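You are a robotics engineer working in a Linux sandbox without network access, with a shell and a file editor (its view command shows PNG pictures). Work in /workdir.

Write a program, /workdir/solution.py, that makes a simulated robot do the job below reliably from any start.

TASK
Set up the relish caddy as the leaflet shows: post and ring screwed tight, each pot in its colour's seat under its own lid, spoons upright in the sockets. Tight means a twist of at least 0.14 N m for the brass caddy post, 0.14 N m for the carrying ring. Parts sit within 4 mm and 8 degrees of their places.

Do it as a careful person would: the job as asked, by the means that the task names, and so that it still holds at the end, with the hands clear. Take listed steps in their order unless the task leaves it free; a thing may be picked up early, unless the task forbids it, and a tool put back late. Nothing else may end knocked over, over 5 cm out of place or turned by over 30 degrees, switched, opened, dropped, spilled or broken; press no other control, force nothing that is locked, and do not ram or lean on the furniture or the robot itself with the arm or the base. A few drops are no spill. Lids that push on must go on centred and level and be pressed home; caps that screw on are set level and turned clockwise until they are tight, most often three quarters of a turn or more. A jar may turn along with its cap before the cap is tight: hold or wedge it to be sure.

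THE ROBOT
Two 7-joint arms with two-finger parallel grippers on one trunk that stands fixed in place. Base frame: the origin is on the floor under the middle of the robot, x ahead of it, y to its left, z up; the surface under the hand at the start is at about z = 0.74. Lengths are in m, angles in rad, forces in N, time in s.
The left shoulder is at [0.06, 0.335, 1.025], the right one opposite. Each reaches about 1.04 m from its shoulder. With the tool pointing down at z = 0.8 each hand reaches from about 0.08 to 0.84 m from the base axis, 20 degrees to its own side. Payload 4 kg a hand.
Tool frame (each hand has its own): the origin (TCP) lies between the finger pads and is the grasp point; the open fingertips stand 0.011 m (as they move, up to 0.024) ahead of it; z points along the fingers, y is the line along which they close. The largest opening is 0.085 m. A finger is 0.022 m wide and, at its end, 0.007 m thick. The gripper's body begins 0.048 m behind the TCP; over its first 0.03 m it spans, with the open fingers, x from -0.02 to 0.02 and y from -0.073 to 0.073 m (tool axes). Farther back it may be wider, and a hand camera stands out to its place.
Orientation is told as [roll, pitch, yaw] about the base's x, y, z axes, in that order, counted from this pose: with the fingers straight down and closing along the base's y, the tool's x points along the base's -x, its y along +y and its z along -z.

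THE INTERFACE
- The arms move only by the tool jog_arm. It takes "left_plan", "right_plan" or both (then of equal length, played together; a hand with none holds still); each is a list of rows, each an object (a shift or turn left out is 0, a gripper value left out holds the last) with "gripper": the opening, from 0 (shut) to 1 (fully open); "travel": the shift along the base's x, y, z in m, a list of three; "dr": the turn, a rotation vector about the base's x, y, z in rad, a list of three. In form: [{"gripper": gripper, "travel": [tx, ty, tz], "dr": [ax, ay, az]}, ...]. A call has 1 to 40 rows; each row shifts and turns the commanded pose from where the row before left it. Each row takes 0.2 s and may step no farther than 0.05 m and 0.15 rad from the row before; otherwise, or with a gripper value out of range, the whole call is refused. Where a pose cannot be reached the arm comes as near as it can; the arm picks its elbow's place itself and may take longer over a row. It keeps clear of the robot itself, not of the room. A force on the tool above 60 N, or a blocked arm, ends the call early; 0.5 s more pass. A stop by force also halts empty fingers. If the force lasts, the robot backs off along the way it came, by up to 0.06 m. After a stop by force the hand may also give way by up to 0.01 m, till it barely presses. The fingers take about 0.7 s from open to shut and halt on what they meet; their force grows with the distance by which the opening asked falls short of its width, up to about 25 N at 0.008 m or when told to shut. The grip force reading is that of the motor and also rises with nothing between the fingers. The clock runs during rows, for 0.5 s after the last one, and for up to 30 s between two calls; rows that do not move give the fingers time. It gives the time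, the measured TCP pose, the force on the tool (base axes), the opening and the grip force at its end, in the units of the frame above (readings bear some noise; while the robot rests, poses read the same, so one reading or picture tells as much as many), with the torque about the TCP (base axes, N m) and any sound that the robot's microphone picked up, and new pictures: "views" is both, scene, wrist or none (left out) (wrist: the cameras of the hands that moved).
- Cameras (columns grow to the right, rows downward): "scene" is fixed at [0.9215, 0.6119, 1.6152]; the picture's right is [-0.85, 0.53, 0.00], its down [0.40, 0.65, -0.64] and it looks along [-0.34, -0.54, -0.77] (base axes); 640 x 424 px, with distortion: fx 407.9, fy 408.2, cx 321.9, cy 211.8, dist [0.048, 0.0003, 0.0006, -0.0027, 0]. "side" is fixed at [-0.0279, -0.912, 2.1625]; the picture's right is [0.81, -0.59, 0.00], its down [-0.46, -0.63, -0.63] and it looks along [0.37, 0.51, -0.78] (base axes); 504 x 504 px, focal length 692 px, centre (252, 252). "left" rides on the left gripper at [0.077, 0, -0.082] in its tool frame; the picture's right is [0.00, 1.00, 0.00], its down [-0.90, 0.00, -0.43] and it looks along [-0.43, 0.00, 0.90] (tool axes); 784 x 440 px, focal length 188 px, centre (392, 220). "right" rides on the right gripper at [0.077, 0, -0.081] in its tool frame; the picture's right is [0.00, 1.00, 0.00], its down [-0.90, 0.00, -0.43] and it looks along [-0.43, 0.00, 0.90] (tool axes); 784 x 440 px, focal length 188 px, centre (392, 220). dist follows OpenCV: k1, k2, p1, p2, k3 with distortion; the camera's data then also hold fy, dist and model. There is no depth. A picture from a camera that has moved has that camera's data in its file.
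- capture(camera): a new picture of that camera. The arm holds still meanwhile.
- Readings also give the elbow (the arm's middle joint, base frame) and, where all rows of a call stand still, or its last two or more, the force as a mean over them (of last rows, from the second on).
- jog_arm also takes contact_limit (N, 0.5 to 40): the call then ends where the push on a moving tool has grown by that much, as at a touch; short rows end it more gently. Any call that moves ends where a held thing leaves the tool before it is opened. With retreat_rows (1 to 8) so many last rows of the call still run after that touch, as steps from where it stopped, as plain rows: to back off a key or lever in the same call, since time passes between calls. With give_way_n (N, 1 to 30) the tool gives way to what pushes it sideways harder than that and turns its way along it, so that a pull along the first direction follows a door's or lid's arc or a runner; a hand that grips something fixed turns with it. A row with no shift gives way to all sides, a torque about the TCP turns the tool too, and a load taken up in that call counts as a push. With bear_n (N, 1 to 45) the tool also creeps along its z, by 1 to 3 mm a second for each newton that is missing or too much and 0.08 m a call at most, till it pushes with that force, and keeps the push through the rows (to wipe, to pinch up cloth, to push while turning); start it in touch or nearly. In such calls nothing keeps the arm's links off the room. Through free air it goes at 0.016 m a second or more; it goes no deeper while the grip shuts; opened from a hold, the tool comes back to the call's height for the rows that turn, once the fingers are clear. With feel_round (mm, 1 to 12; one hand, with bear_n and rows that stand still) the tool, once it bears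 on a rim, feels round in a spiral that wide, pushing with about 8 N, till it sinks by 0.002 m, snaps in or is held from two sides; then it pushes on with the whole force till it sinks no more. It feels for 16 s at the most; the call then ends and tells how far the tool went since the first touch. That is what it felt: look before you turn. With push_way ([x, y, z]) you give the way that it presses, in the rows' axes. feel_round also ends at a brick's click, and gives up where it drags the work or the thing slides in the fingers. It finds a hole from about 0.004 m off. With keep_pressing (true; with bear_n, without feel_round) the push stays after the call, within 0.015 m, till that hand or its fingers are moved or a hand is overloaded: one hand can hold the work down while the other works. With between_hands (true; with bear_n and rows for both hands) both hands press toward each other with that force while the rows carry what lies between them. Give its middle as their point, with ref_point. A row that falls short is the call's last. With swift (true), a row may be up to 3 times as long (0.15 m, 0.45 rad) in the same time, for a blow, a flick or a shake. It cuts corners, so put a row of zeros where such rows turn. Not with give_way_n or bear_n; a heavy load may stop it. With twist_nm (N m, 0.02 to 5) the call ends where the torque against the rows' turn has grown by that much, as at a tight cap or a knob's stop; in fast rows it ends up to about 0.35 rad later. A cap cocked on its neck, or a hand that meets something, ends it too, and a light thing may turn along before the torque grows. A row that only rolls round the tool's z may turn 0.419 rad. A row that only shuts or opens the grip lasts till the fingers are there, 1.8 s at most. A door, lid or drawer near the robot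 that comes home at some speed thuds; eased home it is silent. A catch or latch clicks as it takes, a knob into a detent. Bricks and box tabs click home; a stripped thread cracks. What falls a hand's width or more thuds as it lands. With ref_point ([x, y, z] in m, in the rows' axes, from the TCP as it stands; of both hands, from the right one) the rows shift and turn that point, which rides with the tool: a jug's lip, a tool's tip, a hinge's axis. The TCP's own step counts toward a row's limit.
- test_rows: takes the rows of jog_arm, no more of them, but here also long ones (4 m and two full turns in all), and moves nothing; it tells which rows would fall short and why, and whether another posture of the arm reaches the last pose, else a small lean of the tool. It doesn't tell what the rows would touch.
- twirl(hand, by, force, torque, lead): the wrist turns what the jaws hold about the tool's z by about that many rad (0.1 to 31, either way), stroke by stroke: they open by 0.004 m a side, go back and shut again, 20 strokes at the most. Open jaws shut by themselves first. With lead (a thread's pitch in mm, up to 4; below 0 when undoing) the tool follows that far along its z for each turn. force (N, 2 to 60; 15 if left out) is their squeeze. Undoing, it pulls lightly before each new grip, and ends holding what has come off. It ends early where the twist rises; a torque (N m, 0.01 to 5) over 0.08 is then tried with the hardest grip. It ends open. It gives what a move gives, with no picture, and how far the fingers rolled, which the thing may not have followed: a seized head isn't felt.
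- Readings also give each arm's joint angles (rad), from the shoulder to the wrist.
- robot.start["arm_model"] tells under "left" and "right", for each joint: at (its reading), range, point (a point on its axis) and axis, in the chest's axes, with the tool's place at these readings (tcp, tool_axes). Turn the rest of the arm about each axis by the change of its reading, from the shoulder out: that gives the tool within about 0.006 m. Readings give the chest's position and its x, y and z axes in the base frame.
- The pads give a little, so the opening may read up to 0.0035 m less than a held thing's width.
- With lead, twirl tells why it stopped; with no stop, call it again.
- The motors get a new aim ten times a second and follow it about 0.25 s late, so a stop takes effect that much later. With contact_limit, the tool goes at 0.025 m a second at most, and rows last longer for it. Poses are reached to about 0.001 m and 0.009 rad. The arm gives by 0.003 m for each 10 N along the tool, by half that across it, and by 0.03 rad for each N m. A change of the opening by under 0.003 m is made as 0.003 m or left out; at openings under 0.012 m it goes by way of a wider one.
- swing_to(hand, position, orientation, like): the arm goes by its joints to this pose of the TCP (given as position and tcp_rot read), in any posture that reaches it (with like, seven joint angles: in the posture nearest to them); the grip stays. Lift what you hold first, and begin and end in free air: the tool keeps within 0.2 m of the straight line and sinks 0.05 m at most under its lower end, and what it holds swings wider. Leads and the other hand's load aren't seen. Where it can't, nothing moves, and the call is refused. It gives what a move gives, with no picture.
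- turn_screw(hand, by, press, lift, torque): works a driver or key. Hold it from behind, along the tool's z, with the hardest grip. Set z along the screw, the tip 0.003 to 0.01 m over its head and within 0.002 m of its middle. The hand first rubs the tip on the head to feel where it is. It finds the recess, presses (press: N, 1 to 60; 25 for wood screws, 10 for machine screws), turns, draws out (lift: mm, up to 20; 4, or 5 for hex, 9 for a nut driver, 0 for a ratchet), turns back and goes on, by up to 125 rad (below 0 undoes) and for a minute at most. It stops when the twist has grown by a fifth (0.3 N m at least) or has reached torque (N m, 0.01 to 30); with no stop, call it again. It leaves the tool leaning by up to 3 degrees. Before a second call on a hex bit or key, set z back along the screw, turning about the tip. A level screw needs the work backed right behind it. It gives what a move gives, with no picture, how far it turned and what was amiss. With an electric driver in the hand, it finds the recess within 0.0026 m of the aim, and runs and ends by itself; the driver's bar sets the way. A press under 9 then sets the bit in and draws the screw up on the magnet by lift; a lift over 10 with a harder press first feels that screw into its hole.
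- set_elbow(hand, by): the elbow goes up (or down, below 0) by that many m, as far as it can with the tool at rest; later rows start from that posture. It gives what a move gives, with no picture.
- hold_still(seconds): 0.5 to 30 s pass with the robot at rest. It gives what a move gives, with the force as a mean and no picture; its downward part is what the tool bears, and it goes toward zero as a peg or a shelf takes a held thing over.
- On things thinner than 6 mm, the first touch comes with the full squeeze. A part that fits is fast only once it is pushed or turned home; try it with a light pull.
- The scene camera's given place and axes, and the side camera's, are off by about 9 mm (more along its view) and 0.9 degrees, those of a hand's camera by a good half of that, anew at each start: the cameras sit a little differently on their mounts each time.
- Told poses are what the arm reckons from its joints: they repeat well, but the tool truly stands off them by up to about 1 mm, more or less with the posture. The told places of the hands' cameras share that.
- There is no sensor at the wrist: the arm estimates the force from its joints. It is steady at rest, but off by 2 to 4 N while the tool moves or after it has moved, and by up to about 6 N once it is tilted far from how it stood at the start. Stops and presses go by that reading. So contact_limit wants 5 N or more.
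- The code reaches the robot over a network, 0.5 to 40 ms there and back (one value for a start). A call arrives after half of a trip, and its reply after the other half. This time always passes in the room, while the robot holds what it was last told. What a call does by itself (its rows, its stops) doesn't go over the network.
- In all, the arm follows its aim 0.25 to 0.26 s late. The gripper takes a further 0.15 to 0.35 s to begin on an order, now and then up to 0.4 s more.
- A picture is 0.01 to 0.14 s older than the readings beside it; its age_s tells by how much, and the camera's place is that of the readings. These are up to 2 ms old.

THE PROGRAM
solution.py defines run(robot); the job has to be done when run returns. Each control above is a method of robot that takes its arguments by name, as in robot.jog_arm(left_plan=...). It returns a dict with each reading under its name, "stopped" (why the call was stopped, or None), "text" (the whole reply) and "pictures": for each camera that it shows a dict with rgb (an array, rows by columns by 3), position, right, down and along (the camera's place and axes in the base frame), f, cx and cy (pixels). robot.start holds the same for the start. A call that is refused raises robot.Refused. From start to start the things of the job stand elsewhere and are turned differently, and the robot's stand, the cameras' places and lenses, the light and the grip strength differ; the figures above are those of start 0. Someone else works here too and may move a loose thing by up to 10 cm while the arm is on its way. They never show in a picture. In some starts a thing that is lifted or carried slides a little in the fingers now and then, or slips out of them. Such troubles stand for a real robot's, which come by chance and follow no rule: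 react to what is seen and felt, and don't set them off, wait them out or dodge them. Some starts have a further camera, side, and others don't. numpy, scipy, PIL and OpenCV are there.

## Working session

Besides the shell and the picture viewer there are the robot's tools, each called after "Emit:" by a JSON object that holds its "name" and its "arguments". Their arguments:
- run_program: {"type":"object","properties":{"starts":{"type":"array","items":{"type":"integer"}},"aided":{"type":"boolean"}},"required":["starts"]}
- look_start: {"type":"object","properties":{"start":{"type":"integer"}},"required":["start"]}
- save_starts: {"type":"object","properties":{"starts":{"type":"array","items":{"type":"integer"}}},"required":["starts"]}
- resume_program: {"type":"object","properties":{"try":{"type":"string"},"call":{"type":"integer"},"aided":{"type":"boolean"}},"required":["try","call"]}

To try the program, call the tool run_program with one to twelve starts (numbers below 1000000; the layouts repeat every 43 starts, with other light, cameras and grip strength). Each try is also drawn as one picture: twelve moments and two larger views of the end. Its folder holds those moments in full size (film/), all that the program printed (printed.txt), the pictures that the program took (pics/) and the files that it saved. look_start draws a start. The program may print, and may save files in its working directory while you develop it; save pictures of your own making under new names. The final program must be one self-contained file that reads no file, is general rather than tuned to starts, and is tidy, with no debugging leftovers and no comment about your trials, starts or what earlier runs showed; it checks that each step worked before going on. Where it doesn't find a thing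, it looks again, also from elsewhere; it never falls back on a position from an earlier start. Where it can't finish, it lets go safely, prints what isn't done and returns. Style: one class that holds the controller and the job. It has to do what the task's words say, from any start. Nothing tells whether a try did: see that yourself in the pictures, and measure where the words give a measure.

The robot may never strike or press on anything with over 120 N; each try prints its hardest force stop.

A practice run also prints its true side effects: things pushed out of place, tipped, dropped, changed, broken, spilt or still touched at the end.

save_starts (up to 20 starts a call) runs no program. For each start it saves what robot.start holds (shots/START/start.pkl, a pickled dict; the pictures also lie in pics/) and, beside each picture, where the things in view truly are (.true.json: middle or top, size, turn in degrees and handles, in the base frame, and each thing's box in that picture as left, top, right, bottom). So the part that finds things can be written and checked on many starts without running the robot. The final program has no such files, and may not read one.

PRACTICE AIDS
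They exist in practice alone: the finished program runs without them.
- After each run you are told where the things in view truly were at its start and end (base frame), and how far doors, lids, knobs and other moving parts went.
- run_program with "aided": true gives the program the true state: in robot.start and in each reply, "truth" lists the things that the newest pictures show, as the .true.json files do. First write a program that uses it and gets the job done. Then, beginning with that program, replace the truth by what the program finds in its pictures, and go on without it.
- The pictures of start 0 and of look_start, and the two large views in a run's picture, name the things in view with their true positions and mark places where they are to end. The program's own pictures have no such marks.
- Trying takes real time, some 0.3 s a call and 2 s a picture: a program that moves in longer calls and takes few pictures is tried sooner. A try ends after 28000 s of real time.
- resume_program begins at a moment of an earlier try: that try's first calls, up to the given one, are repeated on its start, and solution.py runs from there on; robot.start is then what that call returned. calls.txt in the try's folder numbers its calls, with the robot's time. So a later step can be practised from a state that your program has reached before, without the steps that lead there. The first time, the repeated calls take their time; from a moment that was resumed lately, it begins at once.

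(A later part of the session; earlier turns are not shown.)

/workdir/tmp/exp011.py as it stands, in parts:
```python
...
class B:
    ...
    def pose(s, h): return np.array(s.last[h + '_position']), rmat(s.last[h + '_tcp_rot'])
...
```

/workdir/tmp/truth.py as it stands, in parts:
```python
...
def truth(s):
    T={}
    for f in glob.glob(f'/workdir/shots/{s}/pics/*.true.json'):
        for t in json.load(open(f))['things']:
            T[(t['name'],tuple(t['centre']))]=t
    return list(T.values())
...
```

View /workdir/tmp/a.png

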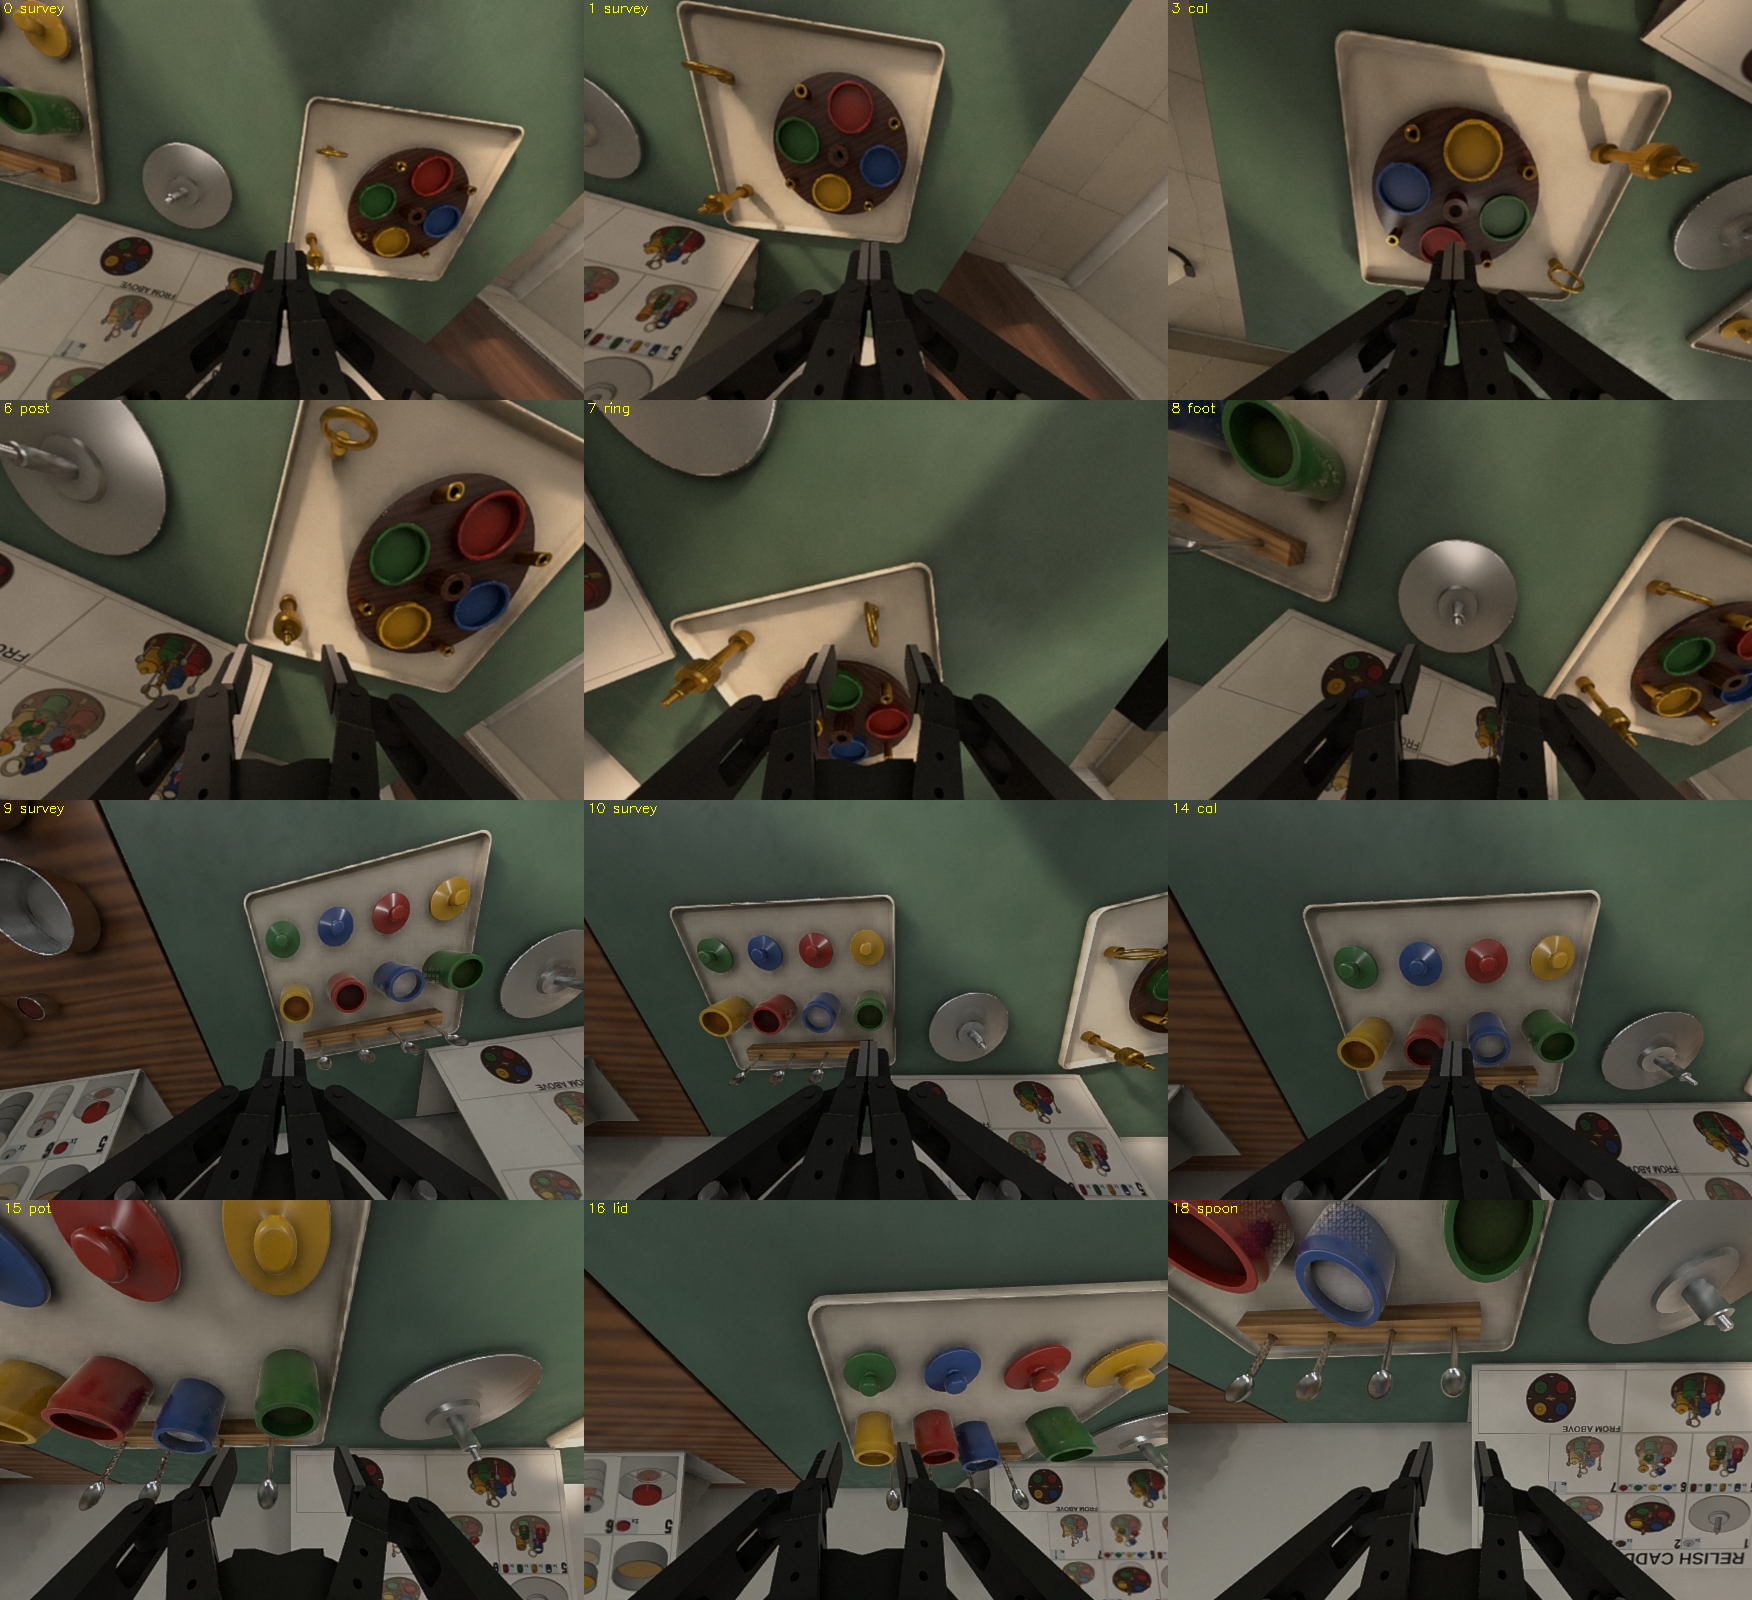

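```bash
cd /workdir
cat > tmp/vis.py <<'E'
from types import SimpleNamespace as Record

import cv2
import numpy as np
from scipy.spatial.transform import Rotation

UP = np.array([0.0, 0.0, 1.0])
TABLE = 0.740
TRAY = 0.744
COLOURS = ('yellow', 'blue', 'red', 'green')
MOUNT_PLACE = np.array([0.077, 0.0, -0.081])
MOUNT_AXES = Rotation.from_euler('zyx', [90, -25.36, 0], degrees=True).as_matrix()


def turn(vector):
    return Rotation.from_rotvec(vector).as_matrix()


def spin(degrees):
    return turn(UP * np.radians(degrees))


def way(degrees):
    return spin(degrees)[:, 0]


def reach_of_tips(opening):
    """How far the fingertips stand ahead of the TCP."""
    return 0.024 - 0.0572 + np.sqrt(0.0572 ** 2 - (opening / 2 - 0.005) ** 2)


def cone(z0, r0, z1, r1, marks=0, at=(0, 0, 0), flat=1.0):
    """A solid piece round an upright axis; marks is the number of samples on each outline."""
    return np.diag([1.0, flat, z1 - z0]), np.add(at, UP * z0), r0, r1, marks


def rod(a, b, radius):
    """A round piece from a to b in the x-z plane."""
    along = np.subtract(b, a)
    across = np.cross([0, 1, 0], along) / np.linalg.norm(along)
    return np.c_[across, [0, 1, 0], along], np.array(a), radius, radius, 1


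def circle(z, radius, count=None, at=(0, 0, 0)):
    count = count or int(np.clip(radius * 1.3, 8, 56))
    angle = np.arange(count) * 2 * np.pi / count
    return np.c_[radius * np.cos(angle), radius * np.sin(angle), np.full(count, z)] + at


def model(cones, rims, tints):
    """Packs a part's solid pieces, sharp rims and coloured spots, given in mm."""
    frame, origin, r0, r1, marks = (np.array(column) for column in zip(*cones))
    return Record(
        frame=frame * 1e-3, inverse=np.linalg.inv(frame * 1e-3), origin=origin * 1e-3, r0=r0, r1=r1,
        marked=np.repeat(np.arange(len(cones)), marks),
        share=np.concatenate([(np.arange(n) + 0.5) / max(n, 1) for n in marks]),
        rim=np.vstack(rims) * 1e-3,
        rim_way=np.vstack([np.roll(rim, -1, 0) - np.roll(rim, 1, 0) for rim in rims]),
        tints=[(name, np.array(spots) * 1e-3) for name, spots in tints])


def foot_model():
    return model(
        [cone(0, 70, 7, 70), cone(7, 69, 13.5, 24), cone(13.5, 24, 20, 22), cone(20, 6.5, 56, 6.5, 10),
         cone(56, 2.5, 66, 2.5, 4)],
        [circle(0, 70), circle(7, 70), circle(20, 22, 12), circle(56, 6.5)],
        [('grey', np.vstack([circle(8, 60, 12), circle(10, 36, 6)]))])


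def turntable_model():
    cones = [cone(0, 98, 8, 98), cone(8, 14, 35, 14, 4)]
    rims = [circle(0, 98), circle(8, 98), circle(35, 14), circle(35, 7.2)]
    tints = []
    for k, colour in enumerate(COLOURS):
        seat, socket = 60 * way(45 + 90 * k), 84 * way(90 * k)
        cones += [cone(8, 29.5, 17, 29.5, at=seat), cone(8, 7, 29, 7, 4, socket)]
        rims += [circle(8, 29.5, 24, seat), circle(17, 29.5, 24, seat), circle(17, 26, 16, seat),
                 circle(29, 7, 10, socket), circle(28, 3.5, 8, socket)]
        tints.append((colour, circle(16, 17, 5, seat)))
    return model(cones, rims, tints)


def post_model():
    return model(
        [cone(0, 10, 14, 10, 4), cone(14, 5, 56, 5, 10), cone(56, 13, 71, 13, 5), cone(71, 5, 84, 5, 3),
         cone(84, 2.5, 94, 2.5, 3)],
        [circle(0, 10), circle(14, 10), circle(56, 13), circle(71, 13), circle(84, 5)],
        [('yellow', np.vstack([circle(7, 6, 4), circle(63, 8, 4), np.outer([25, 35, 45, 78], UP)]))])


def ring_model():
    loop = circle(0, 19.2, 24)[:, [0, 2, 1]] + 33 * UP
    return model(
        [cone(0, 8, 12, 8, 4)] + [rod(a, b, 2.8) for a, b in zip(loop, np.roll(loop, -1, 0))],
        [circle(0, 8), circle(12, 8)],
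        [('yellow', np.vstack([circle(6, 4, 4), loop[::2]]))])


def pot_model(colour):
    return model(
        [cone(0, 24, 8, 25), cone(8, 25, 45, 25, 8), cone(45, 25, 55, 23)],
        [circle(0, 24), circle(55, 23), circle(55, 19)],
        [(colour, np.vstack([circle(54, 21, 10), circle(10, 10, 3)]))])


def lid_model(colour):
    return model(
        [cone(0, 19, 6, 19), cone(6, 25, 9.5, 25), cone(9.5, 25, 15, 7), cone(15, 7, 20, 7),
         cone(20, 9, 28, 9, 3), cone(28, 9, 30, 7)],
        [circle(6, 25), circle(9.5, 25), circle(29, 8.3)],
        [(colour, np.vstack([circle(10, 19, 10), circle(25, 4, 3)]))])


def spoon_model():
    angle = np.linspace(0.1, np.pi - 0.1, 9)
    bowl = np.c_[83 - 15 * np.cos(angle), 10.5 * np.sin(angle)]
    return model(
        [cone(0, 3, 18, 3, 4), cone(18, 3, 68, 3, 14)] + [cone(*a, *b, 1, flat=1 / 3) for a, b in zip(bowl, bowl[1:])],
        [circle(0.5, 2.8)],
        [('grey', np.outer([78, 83, 88], UP))])


def outline(shape, eye):
    """Points and tangents of the edges that an eye would see, all in the part's frame."""
    k = shape.marked
    local = np.einsum('nij,nj->ni', shape.inverse[k], eye - shape.origin[k])
    slope = shape.r1[k] - shape.r0[k]
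    cosine = (shape.r0[k] + slope * local[:, 2]) / np.hypot(local[:, 0], local[:, 1]).clip(1e-6)
    seen = np.abs(cosine) < 0.95
    points, tangents = [shape.rim], [shape.rim_way]
    for side in (-1, 1):
        angle = np.arctan2(local[:, 1], local[:, 0]) + side * np.arccos(cosine.clip(-1, 1))
        out = np.c_[np.cos(angle), np.sin(angle), 0 * angle]
        point = out * (shape.r0[k] + slope * shape.share)[:, None] + np.outer(shape.share, UP)
        points.append((np.einsum('nij,nj->ni', shape.frame[k], point) + shape.origin[k])[seen])
        tangents.append(np.einsum('nij,nj->ni', shape.frame[k], out * slope[:, None] + UP)[seen])
    tangents = np.vstack(tangents)
    return np.vstack(points), tangents / np.linalg.norm(tangents, axis=1, keepdims=True)


def hidden(points, eye, part):
    """Which points the part hides from the eye."""
    shape = part.shape
    start = np.einsum('nij,mnj->mni', shape.inverse, ((points - part.p) @ part.R)[:, None] - shape.origin)
    ray = np.einsum('nij,nj->ni', shape.inverse, (eye - part.p) @ part.R - shape.origin) - start
    skin = 2e-4 * np.linalg.norm(shape.inverse[:, 2], axis=1)
    ends = (np.stack([skin, 1 - skin])[:, None] - start[..., 2]) / (ray[..., 2] + 1e-12)
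    first, last = ends.min(0).clip(0, 1), ends.max(0).clip(0, 1)
    nearest = -(start[..., :2] * ray[..., :2]).sum(2) / (ray[..., :2] ** 2).sum(2).clip(1e-12)
    inside = np.zeros(first.shape, bool)
    for t in (first, last, nearest.clip(first, last)):
        q = start + ray * t[..., None]
        inside |= np.hypot(q[..., 0], q[..., 1]) < shape.r0 + (shape.r1 - shape.r0) * q[..., 2] - 0.35
    return (inside & (first < last)).any(1)


def finger_hulls(opening):
    """Corner points of convex pieces that enclose the fingers, in the tool's frame."""
    tip, half = reach_of_tips(opening), opening / 2
    levels = [(tip, 0.011, half, half + 0.008), (tip - 0.036, 0.012, half, half + 0.016),
              (tip - 0.040, 0.019, half - 0.004, half + 0.028), (-0.085, 0.020, 0.004, 0.05 + 0.3 * half)]
    return [np.array([[x, side * y, z] for z, wide, inner, outer in pair for x in (-wide, wide) for y in (inner, outer)])
            for side in (-1, 1) for pair in zip(levels, levels[1:])]


def ramp(value, low, high):
    return np.clip((value - low) / (high - low), 0, 1)


def tint_maps(image):
    """Likelihood of each paint at each pixel; the green table top serves as the colour reference."""
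    log = np.log(cv2.GaussianBlur(image, (0, 0), 0.9) + 3)
    chroma = log[..., [0, 2]] - log[..., 1:2]
    upper = chroma[:240:3, ::3].reshape(-1, 2)
    upper = upper[upper[:, 0] < -0.05]
    centre = np.array([-0.2, -0.17])
    for radius in (0.25, 0.12, 0.06, 0.06):
        near = upper[np.linalg.norm(upper - centre, axis=1) < radius]
        centre = np.median(near, 0) if len(near) > 500 else centre
    red, blue = np.moveaxis(chroma - centre - [0.22, 0.08], 2, 0)
    hue, depth = np.degrees(np.arctan2(blue, red)), np.hypot(red, blue)

    def paint(middle, spread, least):
        return ramp(np.abs(hue - middle), spread + 15, spread) * ramp(depth, least, least + 0.15)

    return {'red': paint(-8, 17, 0.25), 'yellow': paint(-72, 15, 0.28), 'blue': paint(118, 30, 0.15),
            'green': paint(-128, 15, 0.27), 'grey': ramp(depth, 0.24, 0.12) * ramp(red, -0.16, -0.08)}


def edge_maps(image):
    """Strength of edges for each of eight directions of their normal."""
    dx, dy = (cv2.Scharr(image, -1, *order) / 32 for order in ((1, 0), (0, 1)))
    xx, xy, yy = (cv2.GaussianBlur((a * b).sum(2), (0, 0), 0.6) for a, b in ((dx, dx), (dx, dy), (dy, dy)))
    size = np.sqrt(xx + yy) + 1e-3
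    strength = size ** 2 / (size ** 2 + 4.5 ** 2)
    maps = []
    for angle in np.arange(8) * np.pi / 8:
        c, s = float(np.cos(angle)), float(np.sin(angle))
        maps.append(strength * ((c * c * xx + 2 * c * s * xy + s * s * yy) / size ** 2) ** 3)
    return np.array(maps, np.float32)


def camera(view):
    """Place and axes of a view's camera, with the present calibration of its mount."""
    return view.p + view.R @ view.mount.p, view.R @ view.mount.R


def project(view, points):
    eye, axes = camera(view)
    q = (points - eye) @ axes
    return q[..., :2] / q[..., 2:].clip(0.01) * view.f + view.centre


def make_view(picture, tcp, opening, mount):
    image = cv2.GaussianBlur(picture['rgb'].astype(np.float32), (0, 0), 0.6)
    axes = Rotation.from_matrix(np.c_[picture['right'], picture['down'], picture['along']]).as_matrix()
    view = Record(p=tcp, R=axes @ MOUNT_AXES.T, mount=mount, f=picture['f'], image=image,
                  centre=np.array([picture['cx'], picture['cy']]), tints=tint_maps(image), edges=edge_maps(image))
    blind = np.zeros(image.shape[:2], np.uint8)
    for hull in finger_hulls(opening):
        cv2.fillConvexPoly(blind, cv2.convexHull(np.int32(np.round(project(view, view.p + hull @ view.R.T)))), 1)
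    blind[355:] = blind[:1] = blind[:, :1] = blind[:, -1:] = 1
    view.blind = cv2.dilate(blind, np.ones((mount.margin,) * 2, np.uint8)) > 0
    return view


def cells(view, pixels):
    """Row and column of the pixels; those outside the picture fall on its blind border."""
    rows, columns = view.blind.shape
    return (pixels[..., 1] + 0.5).astype(int).clip(0, rows - 1), (pixels[..., 0] + 0.5).astype(int).clip(0, columns - 1)


def visible_edges(view, part, others=()):
    """The part's edge points that should show: in its own frame, as pixels, and their normals."""
    eye = camera(view)[0]
    local, tangents = outline(part.shape, (eye - part.p) @ part.R)
    points = part.p + local @ part.R.T
    keep = ~hidden(points, eye, part)
    for other in others:
        if other is not part and other.p is not None:
            keep[keep] = ~hidden(points[keep], eye, other)
    pixels = project(view, points[keep])
    along = project(view, points[keep] + 1e-4 * tangents[keep] @ part.R.T) - pixels
    along /= np.linalg.norm(along, axis=1, keepdims=True).clip(1e-9)
    return local[keep], pixels, np.c_[along[:, 1], -along[:, 0]]


def direction_bins(normals):
    return np.round(np.arctan2(normals[:, 1], normals[:, 0]) * 8 / np.pi).astype(int) % 8


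def nearest_edges(view, pixels, normals, width):
    """Offset along each normal to the likeliest edge within width pixels, and that edge's contrast."""
    steps = np.arange(-width - 1, width + 1.01, 0.25)
    line = pixels[:, None] + normals[:, None] * steps[:, None]
    profile = sum(cv2.remap(view.image, np.float32(line + side * normals[:, None, ::-1] * [-1, 1]), None,
                            cv2.INTER_CUBIC, borderMode=cv2.BORDER_REPLICATE) for side in (-0.7, 0, 0.7)) / 3
    slope, steps = np.linalg.norm(profile[:, 4:] - profile[:, :-4], axis=2), steps[2:-2]
    peak = (slope[:, 1:-1] >= slope[:, 2:]) & (slope[:, 1:-1] > slope[:, :-2])
    merit = peak * np.sqrt(slope[:, 1:-1]) * np.exp(-(steps[1:-1] / width) ** 2)
    best = merit.argmax(1) + 1
    before, top, after = (slope[np.arange(len(best)), best + k] for k in (-1, 0, 1))
    offset = steps[best] + 0.125 * (before - after) / np.minimum(before - 2 * top + after, -1e-6)
    return np.where(peak.any(1), offset, 0), top * peak.any(1)


def edge_equations(view, part, seed, others, width, axes, pivot):
    """Misfit of the edges found near the seed's, with its change by the part's and the mount's pose."""
    local, pixels, normals = visible_edges(view, seed, others)
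    shown = ~view.blind[cells(view, pixels)]
    if not shown.any():
        return np.zeros(0), np.zeros(0), np.zeros((0, 6)), np.zeros((0, 6))
    local, pixels, normals = local[shown], pixels[shown], normals[shown]
    offset, contrast = nearest_edges(view, pixels, normals, width)
    points = part.p + local @ part.R.T
    misfit = ((project(view, points) - pixels) * normals).sum(1) - offset
    eye, frame = camera(view)
    q = (points - eye) @ frame
    slope = np.c_[normals, -(normals * q[:, :2]).sum(1) / q[:, 2]] * view.f / q[:, 2:] @ frame.T
    return (misfit, ramp(contrast, 3, 15), np.c_[slope @ axes, np.cross(points - pivot, slope) @ axes],
            -np.c_[slope @ view.R, np.cross(points - eye, slope) @ view.R])


def fit(parts, views, slack, others=(), widths=(4, 3, 2, 1.5, 1.5), about=None, mount_slack=(0,) * 6, seeds=None):
    """Moves the parts, and the camera's mount if it has slack, till their edges lie on those seen.

    slack is the expected error along and round the base's axes, or those of the pose `about`.
    seeds holds, for each view, copies of the parts as they appear in that view alone.
    """
    sigma = np.r_[np.tile(slack, len(parts)), mount_slack]
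    total = np.zeros(len(sigma))
    mount = views[0].mount
    axes = about[1] if about else np.eye(3)
    for width in widths:
        misfits, weights, slopes = [], [], []
        for v, view in enumerate(views):
            for k, part in enumerate(parts):
                seed = seeds[v][k] if seeds else part
                if seed is None:
                    continue
                misfit, weight, by_part, by_mount = edge_equations(
                    view, part, seed, () if seeds else others, width, axes, about[0] if about else part.p)
                slope = np.zeros((len(misfit), len(sigma)))
                slope[:, 6 * k:6 * k + 6], slope[:, -6:] = by_part, by_mount
                misfits.append(misfit), weights.append(weight), slopes.append(slope * sigma)
        misfit, weight, slope = np.concatenate(misfits), np.concatenate(weights), np.vstack(slopes)
        step = np.zeros(len(sigma))
        for scale in ((30, 3, 1, 0.5) if seeds else (width, width / 3, width / 5, width / 5)):
            trust = weight / (1 + ((misfit + slope @ step) / scale) ** 2)
            step = -np.linalg.solve(slope.T * trust @ slope + np.eye(len(sigma)), slope.T @ (trust * misfit) + total)
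        total, seeds = total + step, None
        moves = (step * sigma).reshape(-1, 2, 3)
        for part, (shift, twist) in zip(parts, moves):
            pivot, rotation = about[0] if about else part.p, turn(axes @ twist)
            part.p, part.R = pivot + rotation @ (part.p - pivot) + axes @ shift, rotation @ part.R
        mount.p, mount.R = mount.p + moves[-1, 0], turn(moves[-1, 1]) @ mount.R


def tint_score(view, part, shifts, others=()):
    """How well the part's colours show for each shift of it, and the share of its spots in view."""
    score, count, total = np.zeros(len(shifts)), np.zeros(len(shifts)), 0
    for name, spots in part.shape.tints:
        points = part.p + spots @ part.R.T
        total += len(points)
        for other in others:
            if other is not part and other.p is not None:
                points = points[~hidden(points, camera(view)[0], other)]
        where = cells(view, project(view, points + shifts[:, None]))
        shown = ~view.blind[where]
        score += (view.tints[name][where] * shown).sum(1)
        count += shown.sum(1)
    return score / count.clip(1), count / total


def support(view, part, others=()):
    """Share of the part's edges and of its colours that the view confirms, and share of it in view."""
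    whole = len(visible_edges(view, part)[0])
    _, pixels, normals = visible_edges(view, part, others)
    shown = ~view.blind[cells(view, pixels)]
    if shown.sum() < 8:
        return 0.0, 0.0, 0.0
    pixels, normals = pixels[shown], normals[shown]
    offset, _ = nearest_edges(view, pixels, normals, 1.5)
    strength = view.edges[(direction_bins(normals), *cells(view, pixels + normals * offset[:, None]))]
    edges = np.mean(strength * ramp(np.abs(offset), 1.6, 0.6))
    return edges, tint_score(view, part, np.zeros((1, 3)), others)[0][0], shown.sum() / whole


def candidates(shape, views, poses, low, high, step=0.002, count=6):
    """The likeliest places of a part within a rectangle, for resting poses given as (height, rotation)."""
    tile = 24 * step
    grid = np.stack(np.meshgrid(*[np.arange(-12, 12) * step] * 2, [0.0]), -1).reshape(-1, 3)
    soft = [np.array([cv2.GaussianBlur(cv2.dilate(edges, np.ones((2, 2))), (0, 0), 0.8) for edges in view.edges])
            for view in views]
    found = []
    tiles = np.maximum(np.ceil((np.array(high) - low) / tile), 1)
    for x in (low[0] + high[0]) / 2 + (np.arange(tiles[0]) - (tiles[0] - 1) / 2) * tile:
        for y in (low[1] + high[1]) / 2 + (np.arange(tiles[1]) - (tiles[1] - 1) / 2) * tile:
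            for z, R in poses:
                part = Record(shape=shape, p=np.array([x, y, z]), R=R)
                tints, shares = np.array([tint_score(view, part, grid[::5]) for view in views]).transpose(1, 0, 2)
                if ((tints * shares).sum(0) / shares.sum(0).clip(0.5)).max() < 0.3:
                    continue
                score, weight = np.zeros(len(grid)), np.zeros(len(grid))
                for view, edges in zip(views, soft):
                    local, _, normals = visible_edges(view, part)
                    every = slice(None, None, len(local) // 80 + 1)
                    where = cells(view, project(view, part.p + local[every] @ R.T + grid[:, None]))
                    shown = ~view.blind[where]
                    strength = (edges[(direction_bins(normals[every]), *where)] * shown).mean(1)
                    score += strength * (0.3 + tint_score(view, part, grid)[0])
                    weight += shown.mean(1)
                score /= weight + 0.3
                found.append((score.max(), part.p + grid[score.argmax()], R))
    chosen = []
    for _, p, R in sorted(found, key=lambda entry: -entry[0]):
        if len(chosen) < count and all(np.linalg.norm(p - c.p) > 0.008 or np.abs(R - c.R).max() > 0.6 for c in chosen):
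            chosen.append(Record(shape=shape, p=p, R=R))
    return chosen
E
cat > tmp/dv.py <<'E'
import sys,pickle,time; sys.path.insert(0,'/workdir/tmp')
from vis import *
SH={'caddy foot':foot_model(),'caddy turntable':turntable_model(),'brass caddy post':post_model(),'carrying ring':ring_model(),'relish spoon':spoon_model()}
for c in COLOURS: SH[c+' relish pot']=pot_model(c); SH[c+' pot lid']=lid_model(c)
HT={'caddy foot':.067,'caddy turntable':.035,'brass caddy post':.094,'carrying ring':.055,'relish spoon':.098}
def newmount(): return Record(p=MOUNT_PLACE.copy(),R=MOUNT_AXES.copy(),margin=15)
def load(run,mounts=None,mode='tcp'):
    mounts=mounts or {h:newmount() for h in('left','right')}; V=[]
    for p in pickle.load(open(f'/workdir/runs/{run}/shots.pkl','rb')):
        h=p['cam']
        if h not in mounts: V.append(None); continue
        v=make_view(p,np.array(p['read'][h+'_position']),p['read'][h+'_opening'],mounts[h])
        if mode=='cam': v.p=np.array(p['position'])-v.R@MOUNT_PLACE
        v.rgb=p['rgb']; v.tag=p['tag']; v.h=h; v.truth=p['truth']; V.append(v)
    return V,mounts
def tparts(v):
    return [Record(name=t['name'],shape=SH[t['name']],p=np.r_[t['centre'][:2],t['foot_top_z'][0]],R=spin(t['yaw'])) for t in v.truth]
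def copy(p): return Record(**vars(p))
def draw(v,parts,others=(),size=None,mask=False,crop=True):
    U=[visible_edges(v,p,others)[1] for p in parts]; u=np.vstack(U); u=u[~v.blind[cells(v,u)]]
    if crop and len(u):
        c=(u.min(0)+u.max(0))/2; h=(u.max(0)-u.min(0)).max()/2+8; k=size/(2*h); M=np.array([[k,0,size/2-k*c[0]],[0,k,size/2-k*c[1]]]); sz=(size,size)
    else: M=np.array([[1.,0,0],[0,1,0]]); sz=(784,440) if not crop else (size,size)
    im=v.rgb.copy()
    if mask: im[v.blind]=im[v.blind]*0.7+np.array([0,0,70])
    im=cv2.warpAffine(im,M,sz,flags=cv2.INTER_CUBIC); im=(255*(im/255.)**.7).astype(np.uint8)
    for p in u: cv2.circle(im,tuple(np.round((M@[*p,1])*16).astype(int)),18 if crop else 8,(255,0,255),-1,cv2.LINE_AA,4)
    return im
def sheet(t,cols,out):
    t=list(t)
    while len(t)%cols: t.append(0*t[0])
    cv2.imwrite(out,np.vstack([np.hstack(t[i:i+cols]) for i in range(0,len(t),cols)])[...,::-1])
RUNS=['012_start%d'%s for s in(103,118,49,58,138,175)]
def mstr(m): return str(np.round((m.p-MOUNT_PLACE)*1000,1))+str(np.round(np.degrees(Rotation.from_matrix(m.R@MOUNT_AXES.T).as_rotvec()),2))
E
cat > tmp/t1.py <<'E'
from dv import *
t=time.time(); V,M=load(RUNS[0]); print(time.time()-t,len(V))
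W,_=load('011_start0')
sheet([draw(v,tparts(v),tparts(v),mask=True,crop=False) for v in [V[0],V[6],V[10],V[15],W[0],W[7]]],2,'/workdir/tmp/a.png')
def tm(v):
    im=np.zeros((440,784,3))
    for n,c in dict(red=(255,0,0),yellow=(255,255,0),blue=(0,80,255),green=(0,255,0),grey=(90,90,90)).items(): im+=v.tints[n][...,None]*c
    return im.clip(0,255).astype(np.uint8)
sheet([tm(v) for v in [V[0],V[3],V[10],V[15],W[0],W[27]]],2,'/workdir/tmp/b.png')
E
cd tmp; python3 t1.py
```

```text
1.4852941036224365 19Traceback (most recent call last):
  File "/workdir/tmp/t1.py", line 4, in <module>
    sheet([draw(v,tparts(v),tparts(v),mask=True,crop=False) for v in [V[0],V[6],V[10],V[15],W[0],W[7]]],2,'/workdir/tmp/a.png')
                  ~~~~~~^^^
  File "/workdir/tmp/dv.py", line 17, in tparts
    return [Record(name=t['name'],shape=SH[t['name']],p=np.r_[t['centre'][:2],t['foot_top_z'][0]],R=spin(t['yaw'])) for t in v.truth]
                                        ~~^^^^^^^^^^^
KeyError: 'leaflet'
```

View /workdir/tmp/a.png

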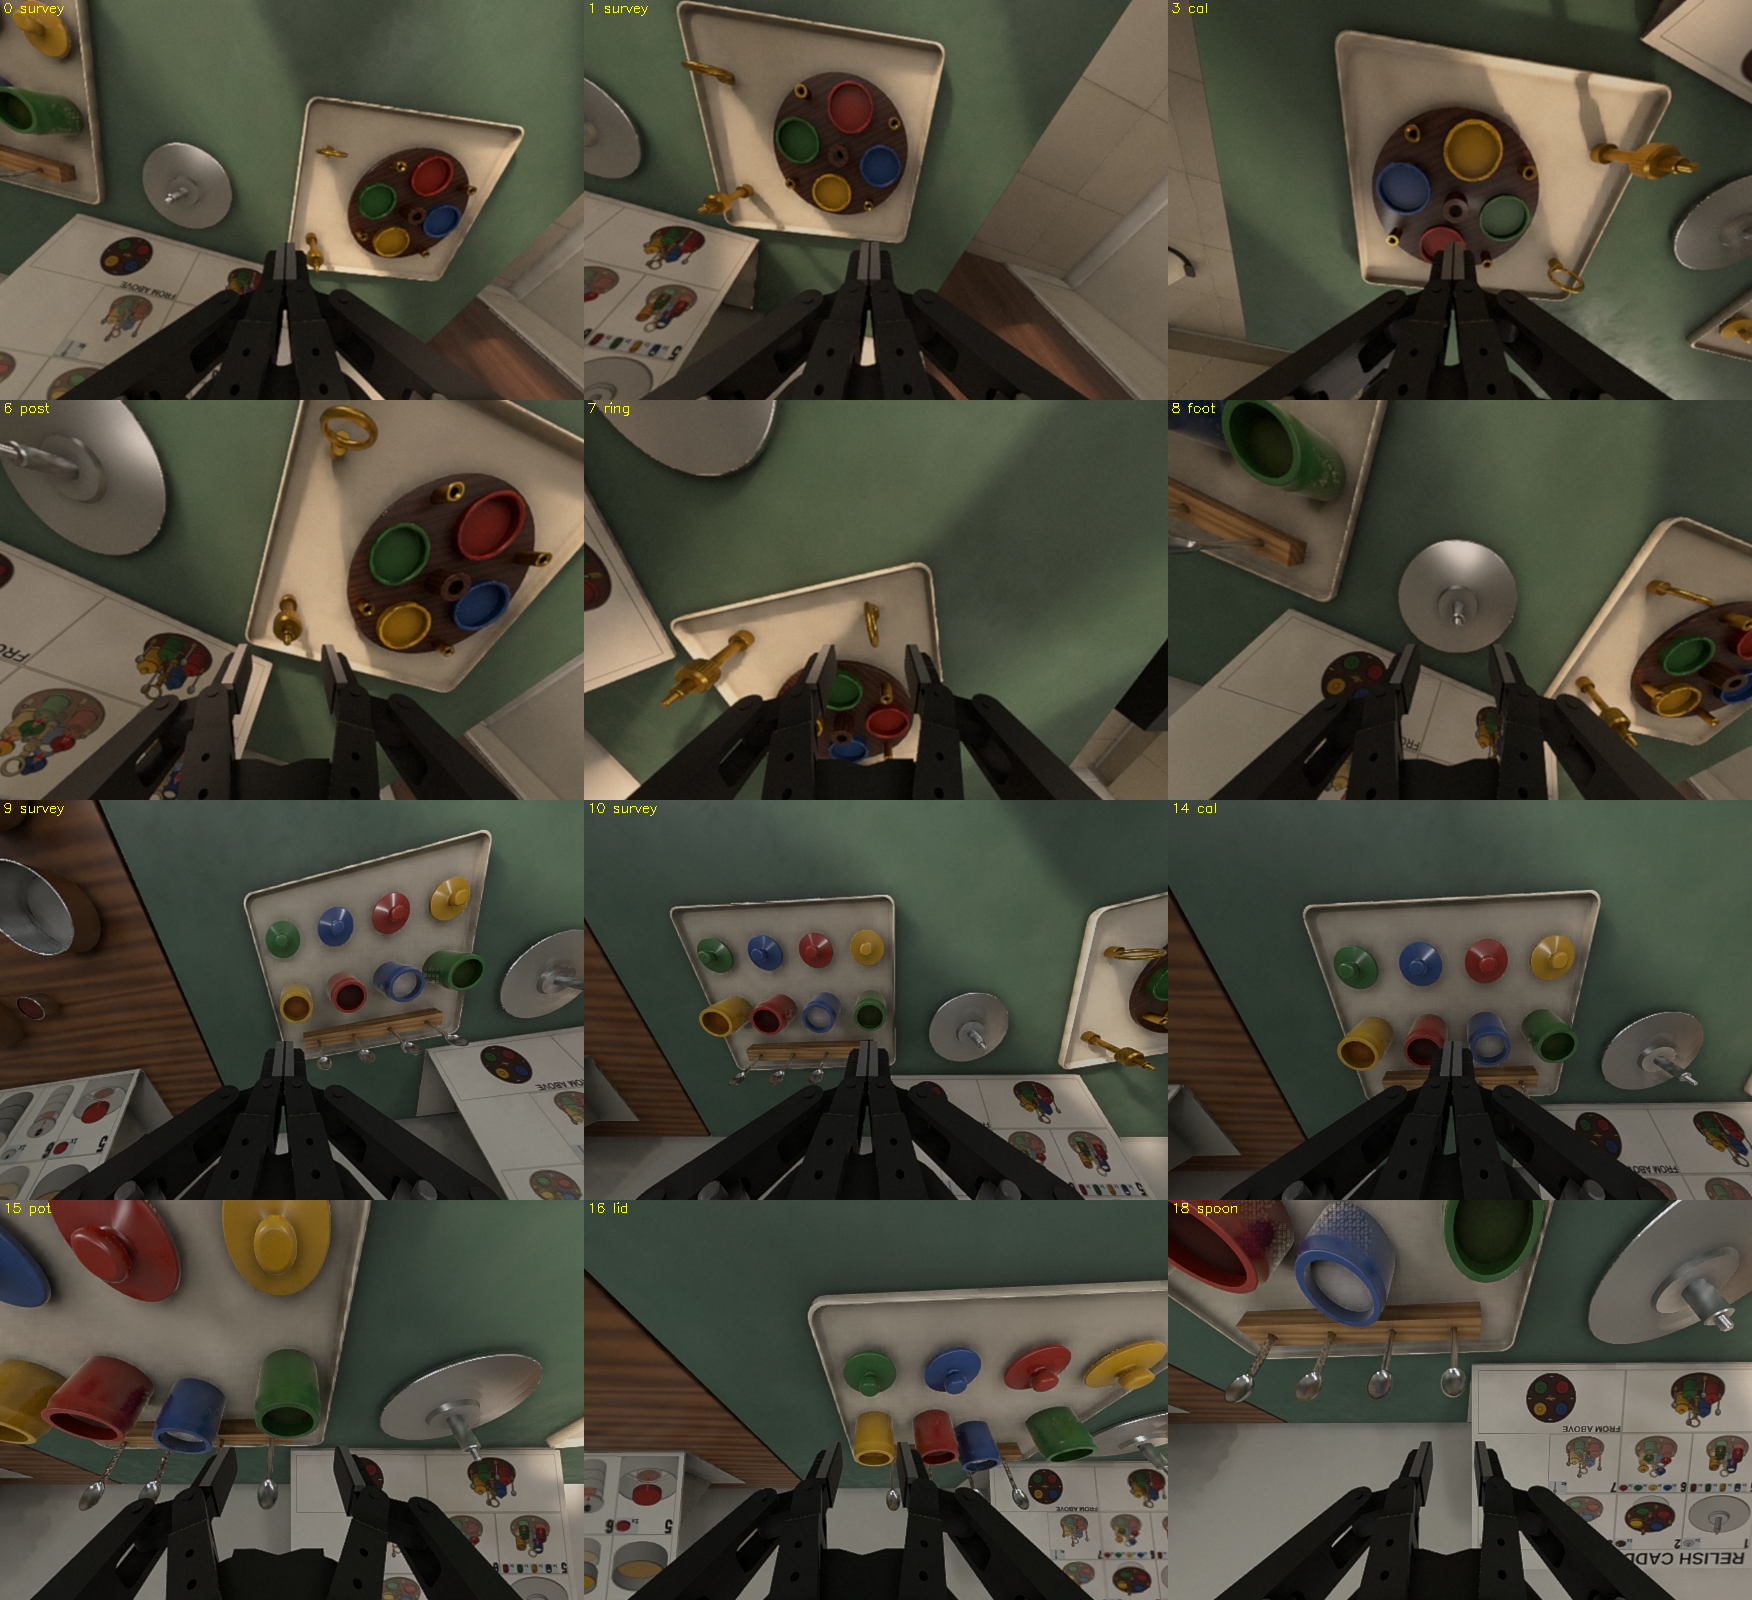

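View /workdir/tmp/b.png

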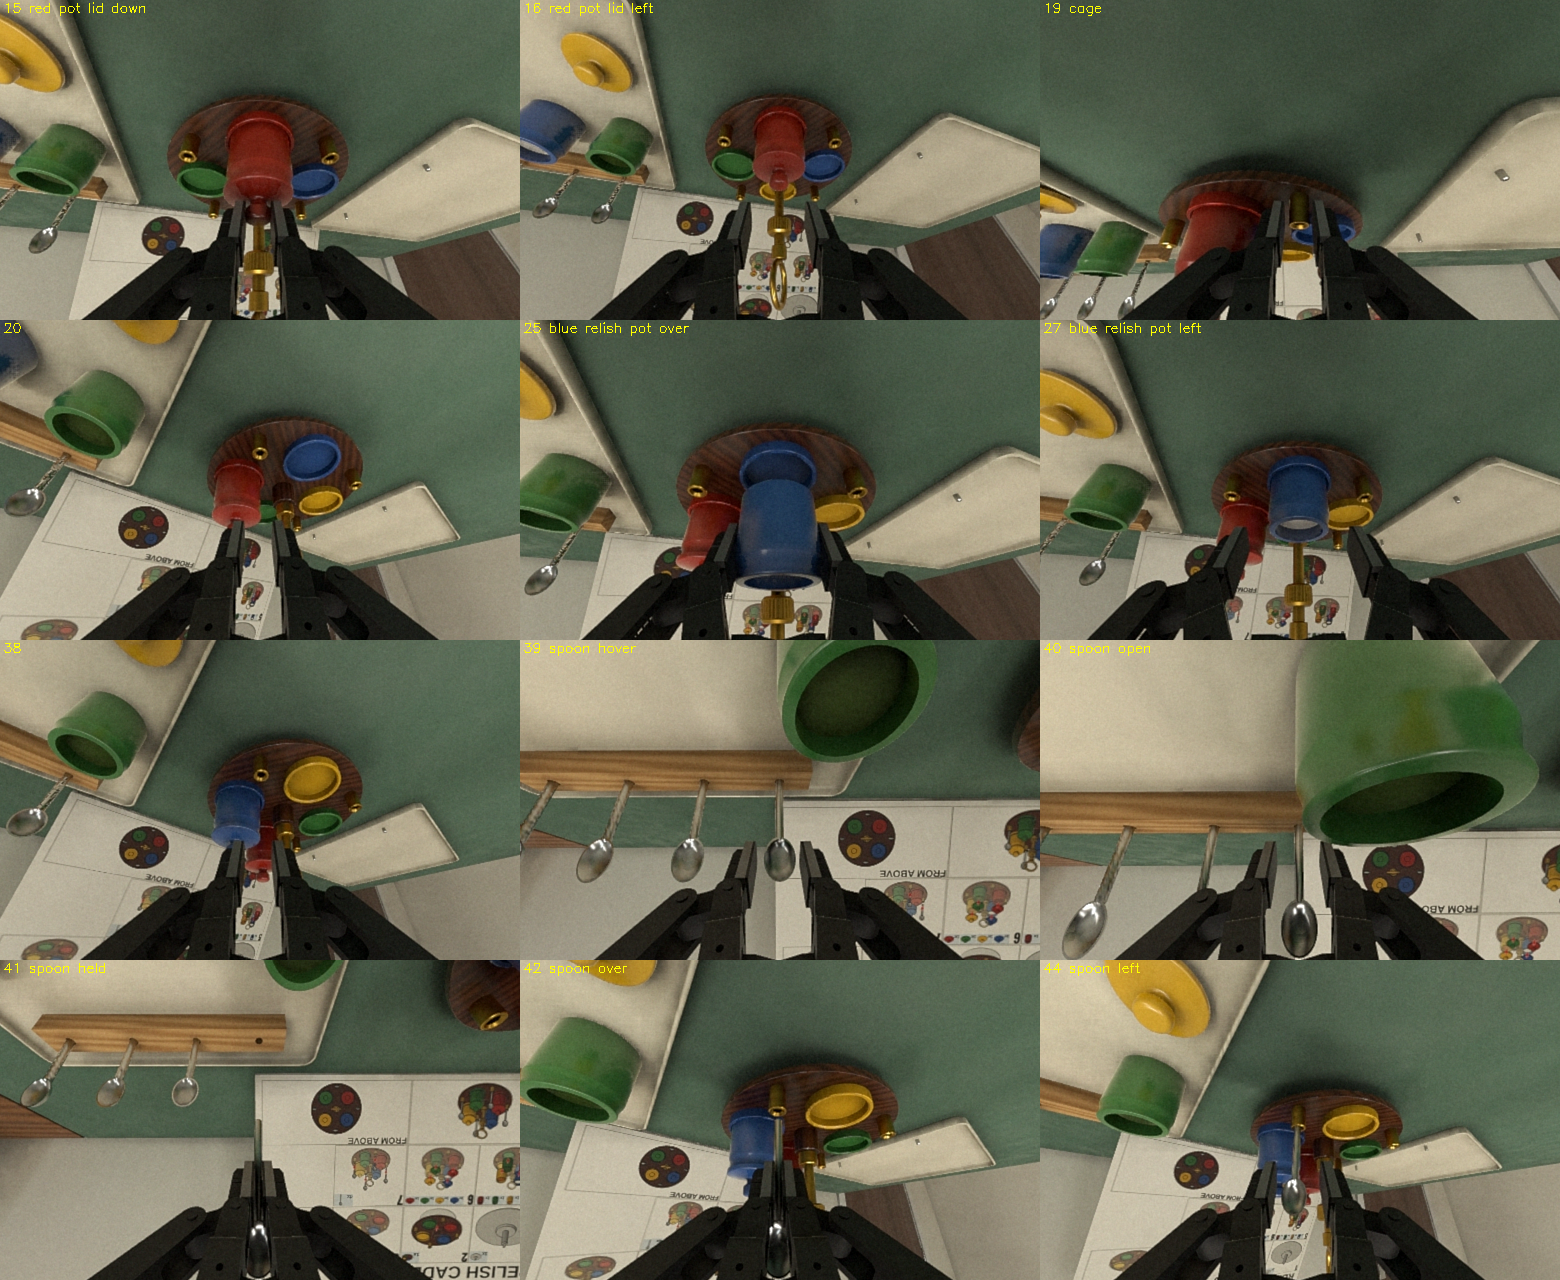

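```bash
cd /workdir/tmp; sed -i "s/for t in v.truth\]/for t in v.truth if t['name'] in SH]/" dv.py; rm -f a.png b.png; python3 t1.py; python3 - <<'E'
import pickle,glob
for r in sorted(glob.glob('/workdir/runs/012*')):
    seen={}
    for p in pickle.load(open(r+'/shots.pkl','rb')):
        for t in p['truth']:
            if not any(k in t['name'] for k in('caddy','pot','spoon','ring')): seen[t['name']]=t
    print(r[-8:],[(t['name'],t['centre'],t['size'],t['yaw'],t['tilt']) for t in seen.values()])
E
python3 -c "
import cv2,numpy as np
a=cv2.imread('a.png');b=cv2.imread('b.png'); cv2.imwrite('c.png',np.vstack([a,cv2.resize(b,None,fx=.5,fy=.5,interpolation=cv2.INTER_AREA).reshape(660,784,3)[:0].reshape(0,1568,3)])); cv2.imwrite('b.png',cv2.resize(b,None,fx=.6,fy=.6,interpolation=cv2.INTER_AREA))"
```

```text
1.4682633876800537 19
start103 []
start118 []
start138 []
start175 []
_start49 []
_start58 []
```

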